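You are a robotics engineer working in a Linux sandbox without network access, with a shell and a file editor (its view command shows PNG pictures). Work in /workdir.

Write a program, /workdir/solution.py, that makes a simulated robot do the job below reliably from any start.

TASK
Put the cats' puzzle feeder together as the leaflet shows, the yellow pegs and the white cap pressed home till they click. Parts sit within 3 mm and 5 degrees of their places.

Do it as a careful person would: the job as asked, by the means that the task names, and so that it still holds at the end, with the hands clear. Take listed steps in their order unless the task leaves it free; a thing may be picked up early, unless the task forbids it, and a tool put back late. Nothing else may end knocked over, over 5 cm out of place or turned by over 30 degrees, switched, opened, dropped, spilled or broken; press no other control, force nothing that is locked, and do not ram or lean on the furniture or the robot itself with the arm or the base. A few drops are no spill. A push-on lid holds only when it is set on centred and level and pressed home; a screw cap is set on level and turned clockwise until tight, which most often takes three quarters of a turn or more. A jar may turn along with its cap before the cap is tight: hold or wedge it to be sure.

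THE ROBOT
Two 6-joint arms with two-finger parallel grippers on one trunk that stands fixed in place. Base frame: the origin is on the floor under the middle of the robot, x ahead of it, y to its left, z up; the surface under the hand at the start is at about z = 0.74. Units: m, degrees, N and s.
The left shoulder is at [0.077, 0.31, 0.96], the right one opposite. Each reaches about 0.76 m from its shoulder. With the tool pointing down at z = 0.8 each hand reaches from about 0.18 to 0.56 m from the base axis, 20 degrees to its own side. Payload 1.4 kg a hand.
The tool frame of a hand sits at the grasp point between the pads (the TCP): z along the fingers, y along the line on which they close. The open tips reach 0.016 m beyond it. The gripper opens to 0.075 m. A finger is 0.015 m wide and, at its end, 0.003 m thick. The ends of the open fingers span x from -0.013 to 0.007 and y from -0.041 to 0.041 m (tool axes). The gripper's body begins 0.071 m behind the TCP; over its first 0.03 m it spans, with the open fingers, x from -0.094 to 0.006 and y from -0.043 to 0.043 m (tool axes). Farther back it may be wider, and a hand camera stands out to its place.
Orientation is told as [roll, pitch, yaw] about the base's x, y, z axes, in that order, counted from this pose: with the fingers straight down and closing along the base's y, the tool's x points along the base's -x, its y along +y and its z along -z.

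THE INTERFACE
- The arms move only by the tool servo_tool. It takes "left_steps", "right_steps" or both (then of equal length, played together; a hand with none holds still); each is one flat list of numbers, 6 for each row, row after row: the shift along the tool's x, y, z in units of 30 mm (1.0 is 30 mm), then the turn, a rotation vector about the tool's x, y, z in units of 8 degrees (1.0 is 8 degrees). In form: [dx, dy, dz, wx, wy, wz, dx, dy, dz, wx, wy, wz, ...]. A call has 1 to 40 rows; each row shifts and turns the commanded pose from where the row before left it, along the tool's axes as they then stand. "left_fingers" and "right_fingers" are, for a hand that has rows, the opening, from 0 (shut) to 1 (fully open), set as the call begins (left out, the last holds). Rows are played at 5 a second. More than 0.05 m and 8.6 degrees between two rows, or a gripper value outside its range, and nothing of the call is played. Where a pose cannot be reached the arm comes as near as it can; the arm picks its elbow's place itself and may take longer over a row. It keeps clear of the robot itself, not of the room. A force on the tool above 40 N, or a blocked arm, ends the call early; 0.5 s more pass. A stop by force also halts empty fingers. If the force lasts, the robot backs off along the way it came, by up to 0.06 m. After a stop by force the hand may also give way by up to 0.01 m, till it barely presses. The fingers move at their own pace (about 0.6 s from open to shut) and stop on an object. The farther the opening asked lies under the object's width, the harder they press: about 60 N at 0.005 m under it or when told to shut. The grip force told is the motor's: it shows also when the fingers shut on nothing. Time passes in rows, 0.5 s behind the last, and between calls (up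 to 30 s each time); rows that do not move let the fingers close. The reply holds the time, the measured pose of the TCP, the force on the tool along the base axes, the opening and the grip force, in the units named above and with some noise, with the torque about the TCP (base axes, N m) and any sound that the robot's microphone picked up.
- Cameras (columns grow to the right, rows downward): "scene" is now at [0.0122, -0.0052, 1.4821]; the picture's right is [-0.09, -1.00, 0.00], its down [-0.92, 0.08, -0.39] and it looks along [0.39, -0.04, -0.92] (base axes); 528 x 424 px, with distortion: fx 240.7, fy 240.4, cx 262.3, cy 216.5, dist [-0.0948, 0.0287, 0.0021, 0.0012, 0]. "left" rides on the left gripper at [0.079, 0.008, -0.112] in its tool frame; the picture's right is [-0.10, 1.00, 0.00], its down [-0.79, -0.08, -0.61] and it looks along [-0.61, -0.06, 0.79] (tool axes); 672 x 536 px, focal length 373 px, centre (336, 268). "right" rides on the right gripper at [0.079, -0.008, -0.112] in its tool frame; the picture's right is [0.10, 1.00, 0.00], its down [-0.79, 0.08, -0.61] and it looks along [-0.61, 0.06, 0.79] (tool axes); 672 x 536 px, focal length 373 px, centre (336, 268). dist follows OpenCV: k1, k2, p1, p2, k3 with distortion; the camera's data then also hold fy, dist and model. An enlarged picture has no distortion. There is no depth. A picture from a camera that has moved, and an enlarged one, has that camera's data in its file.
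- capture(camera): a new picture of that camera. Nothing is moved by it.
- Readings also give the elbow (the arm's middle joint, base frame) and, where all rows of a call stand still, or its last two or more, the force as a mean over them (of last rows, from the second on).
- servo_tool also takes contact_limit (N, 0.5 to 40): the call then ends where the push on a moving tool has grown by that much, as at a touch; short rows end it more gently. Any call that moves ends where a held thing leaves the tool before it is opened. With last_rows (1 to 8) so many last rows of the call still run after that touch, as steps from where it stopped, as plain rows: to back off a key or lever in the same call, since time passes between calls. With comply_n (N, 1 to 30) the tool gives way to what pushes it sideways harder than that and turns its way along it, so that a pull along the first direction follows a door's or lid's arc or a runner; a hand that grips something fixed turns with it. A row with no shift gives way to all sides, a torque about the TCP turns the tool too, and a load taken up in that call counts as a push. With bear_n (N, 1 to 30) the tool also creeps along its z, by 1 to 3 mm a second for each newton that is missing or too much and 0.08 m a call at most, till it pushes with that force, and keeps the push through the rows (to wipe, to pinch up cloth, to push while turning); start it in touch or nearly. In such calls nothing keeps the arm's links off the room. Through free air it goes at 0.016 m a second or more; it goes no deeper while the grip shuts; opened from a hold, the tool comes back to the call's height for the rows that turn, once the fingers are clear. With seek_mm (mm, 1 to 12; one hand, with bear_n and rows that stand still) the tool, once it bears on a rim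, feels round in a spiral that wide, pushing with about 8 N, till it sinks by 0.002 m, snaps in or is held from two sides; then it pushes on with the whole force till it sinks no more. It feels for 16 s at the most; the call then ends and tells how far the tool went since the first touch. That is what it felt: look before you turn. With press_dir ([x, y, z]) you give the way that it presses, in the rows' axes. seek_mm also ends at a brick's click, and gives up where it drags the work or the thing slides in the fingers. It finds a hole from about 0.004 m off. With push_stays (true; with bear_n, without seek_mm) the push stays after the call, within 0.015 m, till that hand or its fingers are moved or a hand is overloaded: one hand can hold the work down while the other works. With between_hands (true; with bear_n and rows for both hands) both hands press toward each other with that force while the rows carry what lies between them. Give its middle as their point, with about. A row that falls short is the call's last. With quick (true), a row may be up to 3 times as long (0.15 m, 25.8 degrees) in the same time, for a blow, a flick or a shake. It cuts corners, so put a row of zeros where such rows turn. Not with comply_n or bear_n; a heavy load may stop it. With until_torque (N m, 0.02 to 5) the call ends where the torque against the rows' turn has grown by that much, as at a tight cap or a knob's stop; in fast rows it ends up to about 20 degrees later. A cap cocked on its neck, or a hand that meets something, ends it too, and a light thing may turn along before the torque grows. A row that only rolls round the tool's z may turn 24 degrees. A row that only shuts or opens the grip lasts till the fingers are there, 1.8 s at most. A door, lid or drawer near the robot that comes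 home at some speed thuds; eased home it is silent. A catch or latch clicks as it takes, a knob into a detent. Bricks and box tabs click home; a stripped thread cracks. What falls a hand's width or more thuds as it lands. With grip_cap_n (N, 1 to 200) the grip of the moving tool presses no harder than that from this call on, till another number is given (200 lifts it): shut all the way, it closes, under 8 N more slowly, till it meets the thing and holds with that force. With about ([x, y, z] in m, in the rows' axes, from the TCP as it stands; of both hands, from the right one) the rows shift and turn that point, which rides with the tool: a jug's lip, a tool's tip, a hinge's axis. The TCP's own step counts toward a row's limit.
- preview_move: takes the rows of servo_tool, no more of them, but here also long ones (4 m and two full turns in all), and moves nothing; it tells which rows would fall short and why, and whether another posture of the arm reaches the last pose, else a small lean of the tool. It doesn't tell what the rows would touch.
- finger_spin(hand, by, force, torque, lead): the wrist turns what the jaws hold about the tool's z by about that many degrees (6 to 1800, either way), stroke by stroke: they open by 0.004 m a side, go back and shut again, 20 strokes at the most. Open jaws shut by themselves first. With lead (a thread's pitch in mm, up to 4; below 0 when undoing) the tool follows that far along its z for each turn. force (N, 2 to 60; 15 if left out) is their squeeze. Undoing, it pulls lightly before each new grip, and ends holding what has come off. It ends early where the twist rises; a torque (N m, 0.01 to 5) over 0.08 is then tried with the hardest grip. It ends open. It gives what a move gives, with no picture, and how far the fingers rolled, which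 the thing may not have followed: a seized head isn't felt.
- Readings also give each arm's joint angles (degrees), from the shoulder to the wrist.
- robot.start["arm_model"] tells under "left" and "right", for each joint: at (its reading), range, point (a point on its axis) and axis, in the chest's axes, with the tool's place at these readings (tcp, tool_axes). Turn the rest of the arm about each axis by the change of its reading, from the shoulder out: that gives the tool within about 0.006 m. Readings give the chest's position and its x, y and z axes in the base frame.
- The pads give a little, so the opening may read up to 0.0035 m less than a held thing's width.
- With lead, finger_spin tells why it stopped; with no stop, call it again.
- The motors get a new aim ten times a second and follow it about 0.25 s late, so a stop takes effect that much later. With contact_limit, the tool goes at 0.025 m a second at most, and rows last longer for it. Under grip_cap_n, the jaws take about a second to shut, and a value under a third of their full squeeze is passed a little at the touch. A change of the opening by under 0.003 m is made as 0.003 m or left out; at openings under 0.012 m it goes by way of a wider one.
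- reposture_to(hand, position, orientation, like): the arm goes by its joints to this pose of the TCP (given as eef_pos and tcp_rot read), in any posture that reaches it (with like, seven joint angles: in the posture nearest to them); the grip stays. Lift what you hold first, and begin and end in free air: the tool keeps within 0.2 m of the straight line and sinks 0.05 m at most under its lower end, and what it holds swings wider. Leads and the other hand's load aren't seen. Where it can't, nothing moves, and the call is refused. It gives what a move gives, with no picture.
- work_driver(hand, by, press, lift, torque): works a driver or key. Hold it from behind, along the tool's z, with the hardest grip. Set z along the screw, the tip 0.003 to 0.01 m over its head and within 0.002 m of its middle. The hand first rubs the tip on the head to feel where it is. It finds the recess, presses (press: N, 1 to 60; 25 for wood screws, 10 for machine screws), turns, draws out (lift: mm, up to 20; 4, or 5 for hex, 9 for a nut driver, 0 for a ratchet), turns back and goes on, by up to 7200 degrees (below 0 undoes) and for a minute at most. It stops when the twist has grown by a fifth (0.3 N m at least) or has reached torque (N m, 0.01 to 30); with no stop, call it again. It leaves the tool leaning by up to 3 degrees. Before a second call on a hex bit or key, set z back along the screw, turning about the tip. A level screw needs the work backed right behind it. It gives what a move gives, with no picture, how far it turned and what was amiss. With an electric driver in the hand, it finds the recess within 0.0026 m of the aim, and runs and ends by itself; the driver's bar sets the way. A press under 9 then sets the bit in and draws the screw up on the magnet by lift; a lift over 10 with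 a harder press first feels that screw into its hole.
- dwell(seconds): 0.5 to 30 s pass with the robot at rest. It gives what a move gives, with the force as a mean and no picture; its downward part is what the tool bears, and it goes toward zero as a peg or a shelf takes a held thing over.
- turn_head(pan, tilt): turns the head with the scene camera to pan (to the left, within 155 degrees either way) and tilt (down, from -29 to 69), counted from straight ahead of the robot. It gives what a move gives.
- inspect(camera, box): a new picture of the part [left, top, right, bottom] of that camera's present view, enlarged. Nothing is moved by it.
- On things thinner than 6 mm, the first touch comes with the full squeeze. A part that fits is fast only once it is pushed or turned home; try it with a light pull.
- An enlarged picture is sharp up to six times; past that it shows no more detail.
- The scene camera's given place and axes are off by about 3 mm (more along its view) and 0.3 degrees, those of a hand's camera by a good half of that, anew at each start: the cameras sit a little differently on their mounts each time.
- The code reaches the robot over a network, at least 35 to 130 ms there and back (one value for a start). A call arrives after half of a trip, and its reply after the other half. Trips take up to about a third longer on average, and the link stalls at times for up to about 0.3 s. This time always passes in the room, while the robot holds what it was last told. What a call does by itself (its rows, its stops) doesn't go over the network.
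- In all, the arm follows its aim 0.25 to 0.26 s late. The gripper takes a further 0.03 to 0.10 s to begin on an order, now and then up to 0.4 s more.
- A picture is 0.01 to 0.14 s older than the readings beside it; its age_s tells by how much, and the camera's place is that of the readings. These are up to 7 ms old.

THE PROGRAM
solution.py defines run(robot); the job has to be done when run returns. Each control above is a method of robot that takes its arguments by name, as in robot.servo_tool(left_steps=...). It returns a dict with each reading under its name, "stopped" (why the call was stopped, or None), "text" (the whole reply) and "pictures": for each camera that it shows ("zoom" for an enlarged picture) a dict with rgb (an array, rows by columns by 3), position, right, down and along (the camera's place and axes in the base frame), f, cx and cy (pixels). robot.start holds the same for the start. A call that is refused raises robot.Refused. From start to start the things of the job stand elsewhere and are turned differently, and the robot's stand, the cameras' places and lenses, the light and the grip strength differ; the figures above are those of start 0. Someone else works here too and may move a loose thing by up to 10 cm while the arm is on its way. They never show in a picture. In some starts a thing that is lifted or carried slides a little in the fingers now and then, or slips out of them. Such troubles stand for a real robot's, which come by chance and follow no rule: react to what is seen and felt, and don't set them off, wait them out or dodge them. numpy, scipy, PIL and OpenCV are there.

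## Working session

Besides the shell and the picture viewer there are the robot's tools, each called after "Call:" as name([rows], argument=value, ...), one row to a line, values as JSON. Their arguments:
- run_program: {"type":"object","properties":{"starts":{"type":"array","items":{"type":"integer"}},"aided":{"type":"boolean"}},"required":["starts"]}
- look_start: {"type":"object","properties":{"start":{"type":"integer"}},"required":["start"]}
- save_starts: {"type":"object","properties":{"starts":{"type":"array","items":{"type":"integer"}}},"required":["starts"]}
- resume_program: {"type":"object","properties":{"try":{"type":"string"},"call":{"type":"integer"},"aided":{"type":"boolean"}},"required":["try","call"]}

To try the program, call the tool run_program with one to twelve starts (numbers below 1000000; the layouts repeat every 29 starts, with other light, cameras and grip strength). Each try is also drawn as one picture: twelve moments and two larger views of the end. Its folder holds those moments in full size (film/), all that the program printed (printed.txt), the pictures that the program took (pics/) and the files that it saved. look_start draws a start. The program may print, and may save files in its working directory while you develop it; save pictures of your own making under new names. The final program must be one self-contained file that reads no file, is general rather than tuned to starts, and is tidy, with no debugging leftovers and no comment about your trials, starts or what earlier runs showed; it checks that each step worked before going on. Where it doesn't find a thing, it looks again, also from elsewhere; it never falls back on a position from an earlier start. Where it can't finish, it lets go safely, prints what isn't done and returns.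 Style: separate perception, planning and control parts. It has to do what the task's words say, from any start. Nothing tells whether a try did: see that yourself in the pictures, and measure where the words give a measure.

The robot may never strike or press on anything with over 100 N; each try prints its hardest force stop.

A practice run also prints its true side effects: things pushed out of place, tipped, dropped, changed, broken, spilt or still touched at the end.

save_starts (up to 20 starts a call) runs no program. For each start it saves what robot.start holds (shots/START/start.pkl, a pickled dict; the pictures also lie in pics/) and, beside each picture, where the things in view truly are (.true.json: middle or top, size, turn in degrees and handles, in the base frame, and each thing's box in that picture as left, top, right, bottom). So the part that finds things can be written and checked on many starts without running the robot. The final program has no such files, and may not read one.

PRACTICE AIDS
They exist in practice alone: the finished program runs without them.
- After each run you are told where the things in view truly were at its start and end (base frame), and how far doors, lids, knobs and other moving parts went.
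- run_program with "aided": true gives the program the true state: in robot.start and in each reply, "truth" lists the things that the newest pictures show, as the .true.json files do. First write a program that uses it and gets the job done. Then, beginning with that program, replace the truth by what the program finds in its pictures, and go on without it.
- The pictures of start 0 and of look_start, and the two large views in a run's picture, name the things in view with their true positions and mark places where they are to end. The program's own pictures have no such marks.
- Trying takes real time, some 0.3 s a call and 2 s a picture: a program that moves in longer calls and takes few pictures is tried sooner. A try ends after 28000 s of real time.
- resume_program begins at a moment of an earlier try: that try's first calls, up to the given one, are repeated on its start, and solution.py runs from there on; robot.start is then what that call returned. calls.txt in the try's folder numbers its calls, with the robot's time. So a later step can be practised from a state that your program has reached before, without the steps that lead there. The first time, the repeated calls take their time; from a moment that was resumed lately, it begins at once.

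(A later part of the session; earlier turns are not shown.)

View /workdir/v/m.png

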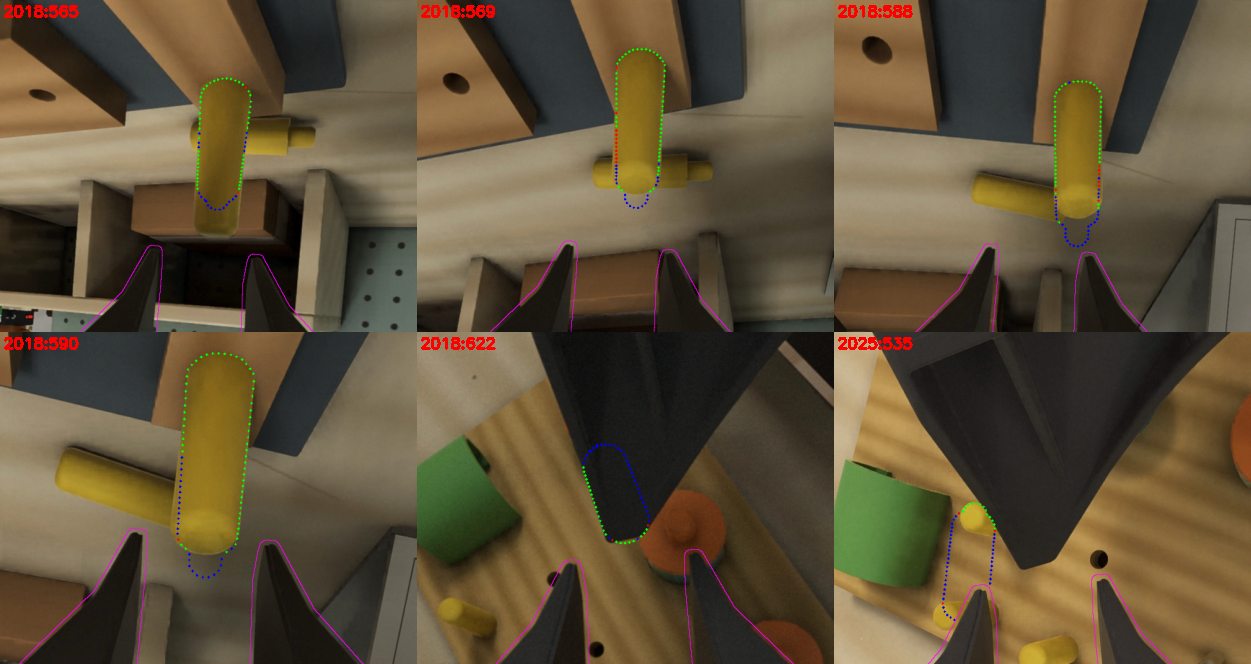

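```bash
cd /workdir; grep -n "trays" src/*.py dev/dbg.py dev/lk.py | cut -c1-170; sed -n '/    def handovers\|    def takings\|    def handover/,/    def put_down/p' src/g_planning.py; sed -n '/    def onward/,/^def next_seat/p' src/g_planning.py; for f in runs/04[0-2]_*/log.txt runs/034_*/log.txt; do awk -v f=$f '/PICK peg/{w=($0~/w58/)} /ONWARD/&&w{printf "%s %s %s: ",substr(f,6,14),$3,$4; getline;getline; print substr($0,1,70); w=0}' $f; done
```

```text
src/c_things.py:93:# The trays that the parts come on; the larger one bears a rack for the pegs and a stand for the tunnel.
src/e_finding.py:2:# Perception: finding the board, the trays and the parts
src/e_finding.py:144:def find_trays(view):
src/e_finding.py:145:    """The convex pieces of the trays."""
src/e_finding.py:363:    trays: list
src/e_finding.py:368:        return self.trays + [apply(self.board, BOARD_PIECE)]
src/e_finding.py:445:    scene = Scene(board, seated, [], find_trays(view), find_walls(view), find_table(view))
src/g_planning.py:619:    ground = Relief(scene.trays + scene.walls, beside_board)
dev/dbg.py:34:    _save('survey',view,seated=[SEATS.index(s) for s in seated],scene=r and (r.board,[(p.kind.name,p.pose) for p in r.loose],r.trays,r.walls,r.table))
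dev/dbg.py:35:    log('SURVEY',f'real {time.time()-_T0:.0f} cpu {time.process_time():.0f} sim {_SIM[0]:.0f}',*(['none'] if r is None else [r.board[:2,3],heading(r.board[:
dev/lk.py:24:    B,parts,trays,walls,table=d['scene']; return Scene(B,d['seated'],[Part(K[n],p) for n,p in parts],trays,walls,table)
    def handover(self, side, held, width):
        """How a hand passes the part that it holds to the other hand."""
        taker = other_side(side)
        grips = self.seating_grips(taker)
        giver = KDTree(np.vstack([hand_points(width), hand_points(width + RELEASE)]))
        takings = []
        for grip in grips:
            tool, points = held.pose @ grip.tool, hand_points(grip.width + RELEASE)
            swept = apply(backed(tool, np.array([[0], [0.03]])), points)
            space = giver.query(swept, distance_upper_bound=0.012)[0].min()
            if space > 0.005 and not touches(self.kind, grip.tool, hand_points(grip.width + 0.009)):
                takings.append(Pick(grip.merit - 0.8 * ramp(space, 0.012, 0.005), taker, tool, held, grip,
                                    min(grip.width + RELEASE, OPEN)))
        tilt, spin, lean = np.mgrid[-15:76:15, -105:106:15, 0:76:15].reshape(3, -1)
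        offers = np.concatenate([pose(rot(X, -lean * SIDE[side]) @ facing(side, np.array(point), tilt, spin), point)
                                 for point in self.MEETINGS]) @ pose(position=-held.position)
        merits = self.meeting_merit(side, offers, width)
        offers, merits = offers[merits > NO_WAY / 2], merits[merits > NO_WAY / 2]
        best = Handover()
        for taking in sorted(takings, key=by_merit, reverse=True)[:24]:
            totals = merits + taking.merit - self.handover_cost
            hopeful = totals > best.merit
            totals[hopeful] += self.meeting_merit(taker, offers[hopeful] @ taking.tool, taking.opening)
            if totals.max(initial=NO_WAY) > max(best.merit, NO_WAY / 2):
                best = Handover(totals.max(), side, offers[np.argmax(totals)], taking)
        return best

    def meeting_merit(self, side, tools, width):
        """Rates a hand's poses for a handover: within easy reach, low, and with its wrist on its own side."""
        margin = np.minimum(solve_arm(tools, side)[1], solve_arm(backed(tools, 0.06), side)[1])
        outward = apply(tools, (-0.04, 0, -0.17))[:, 1] * SIDE[side]
        merits = np.where((margin > 9) & (outward > 0.04) & (tools[:, 2, 2] < 0), 0.0, NO_WAY)
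        fit = merits == 0
        merits[fit] = (room_merit(self.relief.room(tools[fit], hand_points(width)[::7], 0.02) - 0.02, 0.02)
                       - 0.5 * ramp(margin[fit], 25, 9) ** 2 - 0.3 * ramp(outward[fit], 0.12, 0.04)
                       - 2 * (tools[fit, 2, 3] - 0.85) + room_merit(trunk_room(tools[fit]) - 0.02, 0.02))
        return merits

    def free_spots(self, side):
        """Clear places on the table, and how well they suit the hand that is to pick the part up again."""
        server = max(SIDE, key=lambda s: self.seating_grips(s).merit.max(initial=NO_WAY))
        fetcher = other_side(server) if self.kind is PEG else server
        spots = np.array(list(itertools.product(np.arange(0.27, 0.55, 0.025), np.arange(-0.5, 0.51, 0.025), [TABLE])))
        inland = [cv2.pointPolygonTest(np.float32(self.scene.table[:, :2]), spot[:2], True) for spot in spots.tolist()]
        merits = (-4 * np.abs(reach_to(fetcher, spots) - 0.33) - 8 * np.maximum(reach_to(side, spots) - 0.45, 0)
                  - 0.5 * ramp(np.array(inland), 0.13, 0.07) - 0.4 * (self.relief.above(spots, 0.08) < -0.002))
        crowded = self.relief.above(spots, round(self.kind.radius + 0.02, 2)) < -0.002
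        merits[crowded | (np.array(inland) < 0.06)] = NO_WAY
        best = np.argsort(-merits)[:6]
        return spots[best], merits[best]

    def put_down(self, side, held, width, anyhow=False):
    def onward(self, side, held, width):
        """The best next move with the part in a hand."""
        best = self.seating(side, held, width)
        if best.merit < -self.handover_cost and self.kind not in (CUP, CAP):
            best = max(best, self.handover(side, held, width), key=by_merit)
        if best.merit < -self.PUT_DOWN_COST:
            best = max(best, self.put_down(side, held, width), key=by_merit)
        return best


def choose_pick(planners, failed):
    """The planner and the pick that promise the best way to the seat; picks like those that failed count less.

    A pick's merit counts twice, since one that fails may push the part out of reach.
    """
    best, best_merit = (None, Pick()), NO_WAY / 2
    for skews in ([0], [-18, 18], [-35, 35]):
        options = [(planner, pick) for planner in planners for side in SIDE for skew in skews
                   for pick in planner.picks(side, skew)]
        for (_, pick), tool in itertools.product(options, failed):
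            distance, angle = gap(pick.tool, tool)
            pick.merit -= 0.8 * ramp(distance + angle / 1000, 0.06, 0.0)
        options.sort(key=lambda option: -option[1].merit)
        routes = [(Planner.seating, 0, [o for o in options if o[1].grip.seats]),
                  (Planner.handover, planners[0].handover_cost, [o for o in options if o[1].grip.gives][:10]),
                  (Planner.put_down, Planner.PUT_DOWN_COST, options[:40])]
        for onward, cost, fitting in routes:
            for planner, pick in fitting:
                if 2 * pick.merit - cost > best_merit + 0.2:
                    held = Part(planner.kind, inverse(pick.grip.tool))
                    merit = 2 * pick.merit + onward(planner, pick.side, held, pick.grip.width).merit
                    if VERBOSE: print('   ', onward.__name__, pick.side, pick.grip.family, round(pick.merit, 2), round(merit, 2))  #dbg
                    if merit > best_merit:
                        best, best_merit = (planner, pick), merit
        if best_merit > -3 - max(skews) / 6:
            break
    return best


# ======================================================================================================================
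# Planning: the order of work, and drawing the board near
# ======================================================================================================================

# Which hand usually seats each kind, and how far from its shoulder it does so with ease.
SERVERS = {CUP: ("left", 0.54), LID: ("left", 0.54), TUNNEL: ("right", 0.50), PEG: ("left", 0.50),
           SPINNER: ("right", 0.51), CAP: ("right", 0.51)}

BOARD_DRAG = 0.125  # the radius at which the board's friction acts against turning


def next_seat(scene):
041_start2005/ Handover -1.83: 587   part peg [26.8 10.4 8.5] turn 3.45 score 0.30
042_start2013/ Handover -1.97: 582   part peg [25.6 12.6 2.1] turn 6.62 score 0.37
042_start2014/ Handover -2.18: 580   part peg [-0.9 3.3 17.0] turn 12.69 score 0.27
042_start2018/ Handover -2.38: 622   part peg [2.1 -1.6 10.2] turn 9.96 score 0.28
042_start2023/ Handover -2.22: 664   part peg [17.7 5.7 3.5] turn 6.34 score 0.28
042_start2025/ Handover -2.14: 535   part peg [27.8 -5.6 12.7] turn 0.83 score 0.28
042_start2026/ PutDown -2.52: 522   eased z 17.75
034_start1027/ PutDown -2.76: 581   eased z 17.41
034_start25/lo PutDown -2.52: 497   eased z 16.64
034_start28/lo Handover -2.04: 552   part peg [-1.8 2.1 17.1] turn 11.01 score 0.28
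```

```bash
cd /workdir && cp -r src src_bak_042 && wc -l src/*.py && cat src/e_finding.py
```

```text
   121 src/a_geometry.py
   109 src/b_robot.py
   177 src/c_things.py
   345 src/d_vision.py
   452 src/e_finding.py
   206 src/f_hands.py
   646 src/g_planning.py
   665 src/h_control.py
  2721 total
# ======================================================================================================================
# Perception: finding the board, the trays and the parts
# ======================================================================================================================

WORK_LOW, WORK_HIGH = np.array([0.16, -0.72]), np.array([0.86, 0.72])  # the part of the table that is searched
SHELVES = 0.78  # nothing beyond this x is within reach
CELL = 0.004  # the grain of the plan view


def plan_points(cells):
    return WORK_LOW + np.asarray(cells)[..., ::-1] * CELL


def plan_cells(points):
    return (np.asarray(points)[..., 1::-1] - WORK_LOW[::-1]) / CELL


def plan_view(view, z):
    """The picture redrawn from straight above for things at the level z; rows run along x, columns along y."""
    x, y = np.meshgrid(*(np.arange(low, high, CELL) for low, high in zip(WORK_LOW, WORK_HIGH)), indexing="ij")
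    pixels = view.project(np.stack([x, y, np.full_like(x, z)], -1))
    return view.colours(pixels) * view.inside(pixels)[..., None]


def largest_patch(mask):
    """The corners of the convex hull round the largest patch of a plan view's mask, on the table."""
    count, labels, stats, _ = cv2.connectedComponentsWithStats(
        cv2.morphologyEx(np.uint8(mask), cv2.MORPH_OPEN, np.ones((3, 3))))
    if count < 2:
        return np.zeros((0, 3)), 0
    patch = 1 + np.argmax(stats[1:, cv2.CC_STAT_AREA])
    corners = plan_points(cv2.convexHull(cv2.findNonZero(np.uint8(labels == patch)))[:, 0])
    return np.c_[corners, np.full(len(corners), TABLE)], stats[patch, cv2.CC_STAT_AREA] * CELL ** 2


def find_table(view):
    hue, saturation, value = hsv(plan_view(view, TABLE))
    wood = (np.abs(hue - 43) < 7) & (np.abs(saturation - 0.25) < 0.12) & (value > 0.3)
    wood |= (value > 0.95 * TABLE_COLOUR[0]) & ((saturation < 0.13) | ((hue > 40) & (saturation < 0.3)))  # in glare
    wood[:, np.argmax(wood.mean(0) > 0.5) + int(TABLE_WIDTH / CELL):] = False  # the floor may be as bright
    return largest_patch(wood)[0]


def find_walls(view):
    """The shelves at the back and the upright leaflet, as convex pieces."""
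    _, saturation, value = hsv(plan_view(view, TABLE))
    paper = np.uint8((saturation < 0.17) & (value > 0.5))
    paper[:int((0.62 - WORK_LOW[0]) / CELL)] = 0
    foot, area = largest_patch(cv2.morphologyEx(paper, cv2.MORPH_CLOSE, np.ones((3, 3))))
    shelves = box_corners((SHELVES, -1, TABLE), (1.2, 1, TABLE + 0.13))
    return [shelves, np.vstack([foot, foot + 0.3 * Z])] if area > 0.003 else [shelves]


def find_rectangle(evidence, half):
    """The level pose on the table at which a rectangle of that half size best covers the evidence, and its score."""
    size = int(np.linalg.norm(half) / CELL) + 5
    x, y = np.meshgrid(*[np.arange(-size, size + 1) * CELL] * 2, indexing="ij")
    best = (-np.inf, None)
    for yaw in range(0, 180, 3):
        c, s = np.cos(np.radians(yaw)), np.sin(np.radians(yaw))
        beyond = np.maximum(np.abs(c * x + s * y) - half[0], np.abs(c * y - s * x) - half[1])
        kernel = np.float32(ramp(beyond, CELL / 2, -CELL / 2) * 2 - (beyond < 3 * CELL))
        fit = cv2.filter2D(np.float32(evidence), -1, kernel / (4 * half[0] * half[1] / CELL ** 2),
                           borderType=cv2.BORDER_CONSTANT)
        _, cover, _, cell = cv2.minMaxLoc(fit)
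        if cover > best[0]:
            best = (cover, pose(rot(Z, yaw), (*plan_points(cell), TABLE)))
    return best[1], best[0]


def rectangle_rim(view, frame, half, z, spacing=0.006):
    """Points on a level rectangle of a frame, with the outward normals in the picture."""
    points, outward = [], []
    for axis, sign in itertools.product((0, 1), (1, -1)):
        along = np.arange(-half[1 - axis] + spacing, half[1 - axis] - spacing / 2, spacing)
        side = np.full((len(along), 3), z)
        side[:, axis], side[:, 1 - axis] = sign * half[axis], along
        points.append(side)
        outward.append(np.tile(sign * frame[:3, axis], (len(along), 1)))
    points, outward = apply(frame, np.vstack(points)), np.vstack(outward)
    return points, curve_normals(view, points, np.cross(frame[:3, 2], outward), outward)


def is_free(middle, seated):
    """Whether no part sits at that place of the board."""
    return all(np.linalg.norm(seat.position[:2] - middle) > 0.025 for seat in seated)


def board_circles(view, board, seated, spacing=2.5):
    """Points on the rims of the board's empty holes, with the outward normals in the picture."""
    openings = ([(middle, WELL_RADIUS) for middle in WELLS] + [(middle, PEG_HOLE_RADIUS) for middle in PEG_HOLES]
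                + [(middle, TUNNEL_HOLE_RADIUS) for middle in TUNNEL_HOLES])
    circles = [circle(view, board, (*middle, BOARD_TOP), radius, spacing)
               for middle, radius in openings if is_free(middle, seated)]
    points, normals = zip((np.zeros((0, 3)), np.zeros((0, 2))), *circles)
    return np.vstack(points), np.vstack(normals)


def board_edges(view, board, seated, reach, hidden):
    """The board's holes and rim and the outlines of the parts seated on it, measured in a picture."""
    found, hidden = [], hidden.copy()
    parts = sorted((seat.within(board) for seat in seated), key=lambda p: np.linalg.norm(p.position - view.eye))
    for part in parts:
        if view.local(part.position)[2] > 0.05 and view.inside(view.project(part.position), -40):
            if part.kind not in (SPINNER, CAP):  # the spinner may have turned
                found += [replace(e, trust=0.15) for e in part_edges(view, part, reach, hidden)]
            hidden |= view.cover(part.pieces(), 3)
    if not any(part.kind is SPINNER for part in parts):
        hidden |= view.cover([apply(board, AXLE_PIECE)], 3)
    middle = view.on_level(view.centre, TABLE)
    nearest = apply(board, np.clip(apply(inverse(board), middle), (*-BOARD_HALF, 0), (*BOARD_HALF, 0)))
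    reach = reach * view.f / max(np.linalg.norm(nearest - view.eye), 0.15)
    rim = find_edges(view, *rectangle_rim(view, board, BOARD_HALF, BOARD_TOP), reach, hidden, board_rim_strength)
    holes = find_edges(view, *board_circles(view, board, seated), reach, hidden, hollow_strength)
    return found + [holes, replace(rim, trust=0.5)]


def fit_board(view, guess, seated, hidden, spread, reaches=(0.008, 0.005, 0.003, 0.002, 0.0015)):
    """Fits the board near a guess. Returns its pose and the share of the edges that were found."""
    board, _, edges = refine(guess, lambda b, reach: board_edges(view, b, seated, reach, hidden), spread, reaches)
    found, looked = agreement(edges, 0.001)
    return board, found / (looked + 20)


def find_board(view, seated, hidden):
    """The board's pose, or None."""
    hue, saturation, value = hsv(plan_view(view, TABLE + BOARD_TOP))
    wood = hue_near(hue, 39, 7) * ramp(saturation, 0.38, 0.48) * ramp(value, 0.15, 0.25)
    wood = np.maximum(wood, 0.6 * ramp(saturation, 0.38, 0.48))  # or parts on it
    guess, cover = find_rectangle(wood, BOARD_HALF)
    spread = spread_of((0.01, 0.01, 1e-5), (1e-3, 1e-3, 5))
    board, share = max((fit_board(view, guess @ pose(rot(Z, yaw)), seated, hidden, spread) for yaw in (0, 180)),
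                       key=lambda fit: fit[1])
    return board if cover > 0.3 and share > 0.5 else None


def level_camera(view, board):
    """The correction of a camera's pose (in its own frame) that puts the empty board level and on the table."""
    seen, _ = fit_board(view, board, [], view.cover([]), spread_of(0.004, (0.35, 0.35, 2)), (0.003, 0.002, 0.0015))
    levelled = pose(turn_onto(seen[:3, 2], Z) @ seen[:3, :3], (*seen[:2, 3], TABLE))
    return inverse(view.camera) @ levelled @ inverse(seen) @ view.camera


def find_trays(view):
    """The convex pieces of the trays."""
    hue, saturation, value = hsv(plan_view(view, TABLE + 0.006))
    dark = (value < 0.45) & (value > 0.08) & ((saturation < 0.14) | ((np.abs(hue - 205) < 50) & (saturation < 0.4)))
    evidence = np.float32(dark) + cv2.morphologyEx(np.float32(dark), cv2.MORPH_CLOSE, np.ones((19, 19))) * ~dark * 0.7
    evidence[:int((0.25 - WORK_LOW[0]) / CELL)] = 0
    hue, saturation, _ = hsv(plan_view(view, TABLE + 0.02))
    rack = hue_near(hue, 30, 6) * ramp(saturation, 0.38, 0.46) * ramp(saturation, 0.72, 0.64)
    probes = np.array([(x, 0.051, 0) for x in np.linspace(-0.1, 0.1, 15)]
                      + [(0.08, y, 0) for y in np.linspace(-0.065, -0.005, 6)])
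    pieces = []
    for _ in range(2):
        frame, cover = find_rectangle(evidence, (0.125, 0.0825))
        if cover < 0.45:
            break
        rim = cv2.convexHull(np.int32(plan_cells(apply(frame, block((-135, -95, 0), (135, 95, 0))))))
        cv2.fillConvexPoly(evidence, rim, 0)
        turned = [frame @ pose(rot(Z, yaw)) for yaw in (0, 180)]
        wood = [map_coordinates(rack, plan_cells(apply(f, probes)).T[::-1], order=1).mean() for f in turned]
        model = SPINNER_TRAY if max(wood) > 0.25 else CUP_TRAY
        frame = fit_tray(view, turned[int(np.argmax(wood))], model)
        pieces += [apply(frame, piece) for piece in model]
    return pieces


def fit_tray(view, guess, model):
    def measure(frame, reach):
        points, normals = silhouette(view, [apply(frame, model[0])], 6)
        return [find_edges(view, points, normals, reach * view.scale(frame[:3, 3]), view.cover([]), hollow_strength)]
    return refine(guess, measure, spread_of((0.01, 0.01, 1e-5), (1e-3, 1e-3, 5)), (0.01, 0.006, 0.003, 0.002))[0]


def match(view, kind, poses, evidence, reach):
    """Slides each pose across the picture to where the part best covers the evidence (1 for, -1 against, 0 hidden).

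    Returns (gain, pose) pairs, best first; the gain is in pixels.
    """
    middle = np.mean([p[:3, 3] for p in poses], 0)
    scale = view.scale(middle)
    shrink = min(1.0, 28 / (kind.radius * scale))
    spread = max(np.linalg.norm(p[:3, 3] - middle) for p in poses)
    half, slide = int((kind.radius + spread) * 1.35 * scale * shrink) + 3, int(reach * scale * shrink) + 1
    centre = view.project(middle)
    size = 2 * (half + slide) + 1
    to_patch = np.c_[np.eye(2) * shrink, half + slide - centre * shrink]
    patch = cv2.warpAffine(np.float32(evidence), to_patch, (size, size), flags=cv2.INTER_LINEAR)
    results = []
    for candidate in poses:
        shape = np.zeros((2 * half + 1, 2 * half + 1), np.uint8)
        for piece in kind.pieces:
            corners = (view.project(apply(candidate, piece)) - centre) * shrink + half
            cv2.fillConvexPoly(shape, cv2.convexHull(np.int32(corners * 16)), 1, shift=4)
        margin = cv2.dilate(shape, np.ones((5, 5), np.uint8)) - shape
        fit = (cv2.matchTemplate(patch, np.float32(shape), cv2.TM_CCORR)
               - 0.5 * cv2.matchTemplate(np.maximum(patch, 0), np.float32(margin), cv2.TM_CCORR))
        _, gain, _, cell = cv2.minMaxLoc(fit)
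        offset = view.camera[:3, :2] @ ((np.array(cell) - slide) / shrink / scale)
        results.append((gain / shrink ** 2, shifted(candidate, offset)))
    return sorted(results, key=lambda r: -r[0])


def varied(kind, ranked):
    """The best matches that differ from each other; a cap's outline tells too little to leave any out."""
    chosen, apart = [], 40 if kind is CAP else 16
    for gain, candidate in ranked:
        if kind is not CAP and (len(chosen) == 6 or gain < ranked[0][0] - 0.25 * abs(ranked[0][0])):
            break
        if all(turn_apart(kind, candidate, c) > apart or gap(candidate, c)[0] > 0.01 for c in chosen):
            chosen.append(candidate)
    return chosen


def colour_evidence(kind, like, hidden):
    return (2 * like - 1 if kind is not CAP else 1.3 * like - 0.3) * ~hidden


def coverage(view, part, like, hidden):
    """The share of a part's unhidden pixels that have its colour."""
    mask = view.cover(part.pieces()) & ~hidden
    return float(like[mask].mean()) if mask.any() else 0.0


def cap_shading(view, cap):
    """How well the light and shade on a cap fit its pose: what faces up is bright, and its bore is dark."""
    side, spokes = lathe(*[(9, z) for z in range(-7, 7, 3)], count=16), np.tile(ring(1, 0, 16), (5, 1))
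    faces = lathe((1, 9), (4, 9), (6, 9), (6.7, -9), (1, -9), (2.5, -9), count=16)
    points = apply(cap, np.vstack([side, faces]))
    normals = np.vstack([spokes, np.outer(np.sign(faces[:, 2]), Z)]) @ cap[:3, :3].T
    expected = (0.7 + 0.3 * normals[:, 2]) * np.where(np.arange(len(points)) < len(points) - 32, 1, 0.45)
    facing = np.maximum(np.sum(normals * unit(view.eye - points), 1) - 0.1, 0)
    (a, shared), (_, b) = np.cov(expected, view.colours(view.project(points))[:, 2], aweights=facing)
    return shared / np.sqrt((a + 0.001) * (b + 0.001))


def shading(view, part, hidden):
    """How well the light and shade on a part fit its pose; this tells it from a mirror image with the same outline."""
    pixels = np.argwhere(cv2.erode(np.uint8(view.cover(part.pieces()) & ~hidden), np.ones((5, 5))))[:, ::-1]
    if len(pixels) < 20:
        return 0.0
    pixels = pixels[::len(pixels) // 400 + 1]
    eye, rays = apply(inverse(part.pose), view.eye), view.rays(pixels) @ part.pose[:3, :3]
    nearest, upward = np.full(len(rays), np.inf), np.zeros(len(rays))
    for faces in part.kind.faces:
        slopes = rays @ faces[:, :3].T
        ranges = -(faces[:, :3] @ eye + faces[:, 3]) / slopes
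        entries = np.where(slopes < 0, ranges, -np.inf)
        hit = entries.max(1) < np.minimum(np.where(slopes > 0, ranges, np.inf).min(1), nearest)
        nearest[hit], upward[hit] = entries[hit].max(1), faces[entries[hit].argmax(1), :3] @ part.pose[2, :3]
    (a, shared), (_, b) = np.cov(0.4 * upward, np.log(view.rgb[pixels[:, 1], pixels[:, 0]].max(1) + 0.02))
    return shared / np.sqrt((a + 0.002) * (b + 0.002))


def rating(view, part, edges, like, hidden, tolerance):
    """How well a part explains the picture, from about 0 to 1."""
    found, looked = agreement(edges, tolerance)
    colour = coverage(view, part, like, hidden)
    if part.kind is CAP:
        colour = min(colour / 0.5, 1) * cap_shading(view, part.pose)
    if part.kind in (LID, TUNNEL):
        colour *= 0.85 + 0.5 * shading(view, part, hidden)
    return 0.6 * found / (looked + 4) + 0.4 * colour


def height_of(points, supports):
    """The height of the table, or of the box on it, under each point."""
    heights = np.full(len(points), TABLE)
    for box in supports:
        sides = np.array([box[4] - box[0], box[2] - box[0]])[:, :2]
        within = np.linalg.norm(sides, axis=1) / 2 - np.abs((points - box.mean(0))[:, :2] @ unit(sides).T)
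        heights = np.where(within.min(1) > 0.0025, np.maximum(heights, box[:, 2].max()), heights)
    return heights


def rest(view, part, like, supports):
    """Slides a part along the line of sight till what is seen of it stands on something."""
    points, sight = part.skin(), unit(part.position - view.eye)
    borne = view.lookup(like > 0.3, view.project(points)) | (part.kind is CAP)
    if part.kind in (PEG, TUNNEL) and part.tilt < 15:
        borne &= part.kind.skin[:, 2] > -0.0172  # its pins may stand in holes

    def sunk(step):
        moved = points + step * sight
        return np.mean(moved[:, 2] < np.where(borne, height_of(moved, supports), TABLE) - 0.001) > 0.01
    return shifted(part.pose, (next(filter(sunk, np.arange(-0.05, 0.04, 0.0005)), 0.0) - 0.0015) * sight)


def fit_loose(view, kind, guess, like, hidden, supports):
    """Fits a part that lies about."""
    def measure(candidate, reach):
        return part_edges(view, Part(kind, candidate), reach, hidden)
    sight = unit(guess[:3, 3] - view.eye)
    spread = spread_of(0.005, 8)
    spread[:3, :3] -= np.outer(sight, sight) * (0.005 ** 2 - 0.001 ** 2)
    current = refine(guess, measure, spread, (0.004, 0.003, 0.002) if kind is not CAP else (0.002, 0.002))[0]
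    lying = Part(kind, current)
    if kind is PEG and abs(lying.tilt - 90) < 9 and np.ptp(height_of(lying.skin(), supports)) == 0:  # not propped up
        current = turned_about(current, lying.position, turn_onto(current[:3, 2], unit(current[:3, 2] * (1, 1, 0))))
        spread[3:5, 3:5] *= 0.01
    current, _, edges = refine(rest(view, Part(kind, current), like, supports), measure, spread, (0.002, 0.0015, 0.001))
    return Part(kind, current, rating(view, Part(kind, current), edges, like, hidden, 0.0012))


def stands_out(view, colours):
    """How much each pixel is paler or brighter than its surroundings, from 0 to 1: glare on the table isn't."""
    _, saturation, value = colours
    return np.maximum(ramp(surroundings(view, saturation, 0.03) - saturation, 0.03, 0.07),
                      ramp(value - surroundings(view, value, 0.03), 0.12, 0.2))


def find_parts(view, kinds, ignored, supports):
    """The loose parts of these kinds that a picture shows outside the ignored pixels."""
    colours = hsv(view.rgb)
    likes = {kind: likeness(kind, colours) * ~ignored for kind in KINDS}
    patches = {kind: cv2.erode(np.uint8(likes[kind] > 0.6), np.ones((3, 3))) > 0 for kind in KINDS if kind is not CAP}
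    parts = []
    for kind in kinds:
        others = ignored | np.any([patch for other, patch in patches.items() if other is not kind], 0)
        if kind is CAP:  # gleams on the other parts are white, too
            others |= view.cover([piece for part in parts for piece in part.pieces()], 2)
            likes[kind] *= stands_out(view, colours)
        parts += find_kind(view, kind, likes[kind] * ~others, others, supports)
    return parts


def find_kind(view, kind, like, others, supports):
    """Explains the patches of a kind's colour by parts: the largest patch first, or for the cap the roundest."""
    parts, unexplained = [], cv2.morphologyEx(np.uint8(like > 0.5), cv2.MORPH_OPEN, np.ones((3, 3)))
    for _ in range(14):
        count, labels, stats, middles = cv2.connectedComponentsWithStats(unexplained)
        areas, lengths = stats[:, cv2.CC_STAT_AREA], stats[:, 2:4].max(1)
        spots, least = view.on_level(middles, TABLE + 0.015), (0.5 if kind is CAP else 0.25) * kind.area
        patches = [i for i in range(1, count) if areas[i] > least * view.scale(spots[i]) ** 2]
        if not patches or (kind is CAP and any(part.score > 0.8 for part in parts)):
            break
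        patch = max(patches, key=lambda i: areas[i] / lengths[i] ** 2 if kind is CAP else areas[i])
        spot = spots[patch]
        reach = np.clip(lengths[patch] / view.scale(spot) / 2 - 0.3 * kind.radius, 0.012, 0.08)
        near, window = view.crop(spot, 1.4 * kind.radius + reach + 0.01)
        ranked = match(near, kind, [pose(turned, spot) for turned in likely_turns(kind)],
                       colour_evidence(kind, like[window], others[window]), reach)
        fits = [fit_loose(near, kind, guess, like[window], others[window], supports) for guess in varied(kind, ranked)]
        part = max(fits, key=lambda p: p.score - 0.0004 * p.tilt * (kind is not PEG))
        covered = near.cover(part.pieces(), 2)
        if VERBOSE: print('  cand', kind.name, (part.position * 1000).round(), round(part.tilt), round(part.score, 2), round(unexplained[window][covered].sum() / kind.area / view.scale(spot) ** 2, 2))  #dbg
        if part.score > 0.5 and unexplained[window][covered].sum() > 0.3 * kind.area * view.scale(spot) ** 2:
            parts.append(part)
            like[window][covered] = unexplained[window][covered] = 0
            others[window] |= near.cover(part.pieces())
        else:
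            unexplained[labels == patch] = 0
    return parts


@dataclass
class Scene:
    """What stands where."""
    board: np.ndarray
    seated: list  # of SEATS
    loose: list
    trays: list
    walls: list
    table: np.ndarray

    def supports(self):
        return self.trays + [apply(self.board, BOARD_PIECE)]

    def feeder(self):
        """The convex pieces of what stands on the board."""
        return [apply(self.board, AXLE_PIECE)] + [p for seat in self.seated for p in seat.within(self.board).pieces()]

    def irrelevant(self, view):
        """The pixels in which no loose part is looked for."""
        ground = view.ground(TABLE + 0.02)
        beyond = (ground[..., 0] > SHELVES + 0.01) | (np.abs(ground[..., 1]) > WORK_HIGH[1])
        for side in ConvexHull(self.table[:, :2]).equations:
            beyond |= ground[..., :2] @ side[:2] + side[2] > 0.02
        return beyond | view.cover(self.feeder() + self.walls[1:], 0.002 * view.f / (view.eye[2] - TABLE))

    def due(self):
        """The empty seats of the leaflet's first unfinished step."""
        empty = [seat for seat in SEATS if seat not in self.seated]
        return [seat for seat in empty if seat.kind is empty[0].kind]

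    def parts(self, kind):
        return [part for part in self.loose if part.kind is kind]

    def standing_in(self, seat):
        """The loose part that stands in a seat without having been pressed home, or None."""
        place = seat.within(self.board)
        return next((part for part in self.parts(seat.kind) if np.linalg.norm(part.position - place.position) < 0.011
                     and turn_apart(part.kind, part.pose, place.pose) < 12), None)


def still_seated(view, board, seated, loose):
    """The seated parts, less those that aren't seen in their seats while one too many of their kind lies about."""
    surplus = Counter(part.kind for part in loose if part.score > 0.75)
    surplus.subtract(seat.kind for seat in SEATS if seat not in seated)
    colours, present, nearer = hsv(view.rgb), [], view.cover([])
    for seat in sorted(seated, key=lambda s: np.linalg.norm(s.within(board).position - view.eye)):
        shown = view.cover(seat.within(board).pieces()) & ~nearer
        capped = any(np.allclose(other.position[:2], seat.position[:2]) for other in present)
        if capped or surplus[seat.kind] <= 0 or likeness(seat.kind, colours[:, shown]).sum() >= 0.3 * shown.sum():
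            present.append(seat)
            nearer |= shown
    return [seat for seat in seated if seat in present]


def find_in_seats(view, scene):
    """The parts that stand in the seats that are due."""
    parts = []
    for seat in scene.due():
        place = seat.within(scene.board)
        if not view.inside(view.project(place.position), 30):
            continue
        near, _ = view.crop(place.position, seat.kind.radius + 0.02)
        others = [other.within(scene.board) for other in scene.seated if other.kind is not SPINNER]
        hidden = near.cover([piece for other in others for piece in other.pieces()
                             if near.local(other.position)[2] < near.local(place.position)[2]])
        seen, _, edges = refine(place.pose, lambda p, reach: part_edges(near, replace(place, pose=p), reach, hidden),
                                spread_of((0.0012, 0.0012, 0.004), 2), (0.004, 0.003, 0.002, 0.0015))
        part = replace(place, pose=seen)
        part.score = rating(near, part, edges, likeness(seat.kind, hsv(near.rgb)), hidden, 0.0012)
        if VERBOSE: print('  in seat', seat.kind.name, round(part.score, 2))  #dbg
        if part.score > 0.62:
            parts.append(part)
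    return parts


def find_loose(view, scene, kinds, hidden):
    """The parts of these kinds that a picture shows and that aren't seated yet, the clearest first."""
    found = find_in_seats(view, scene)
    ignored = hidden | scene.irrelevant(view) | view.cover([piece for part in found for piece in part.pieces()], 4)
    found += [part for part in find_parts(view, kinds, ignored, scene.supports()) if part.position[0] < SHELVES - 0.015]
    return sorted(found, key=lambda part: -part.score)


def survey(view, seated):
    """The scene in an overview of the table, or None if the board isn't found."""
    board = find_board(view, seated, view.cover([]))
    if board is None:
        return None
    scene = Scene(board, seated, [], find_trays(view), find_walls(view), find_table(view))
    found = find_loose(view, scene, KINDS, view.cover([]))
    scene.seated = still_seated(view, board, seated, found)
    wanted = Counter(seat.kind for seat in SEATS if seat not in scene.seated)
    scene.loose = [part for kind in KINDS for part in [p for p in found if p.kind is kind][:wanted[kind]]]
    return scene
```

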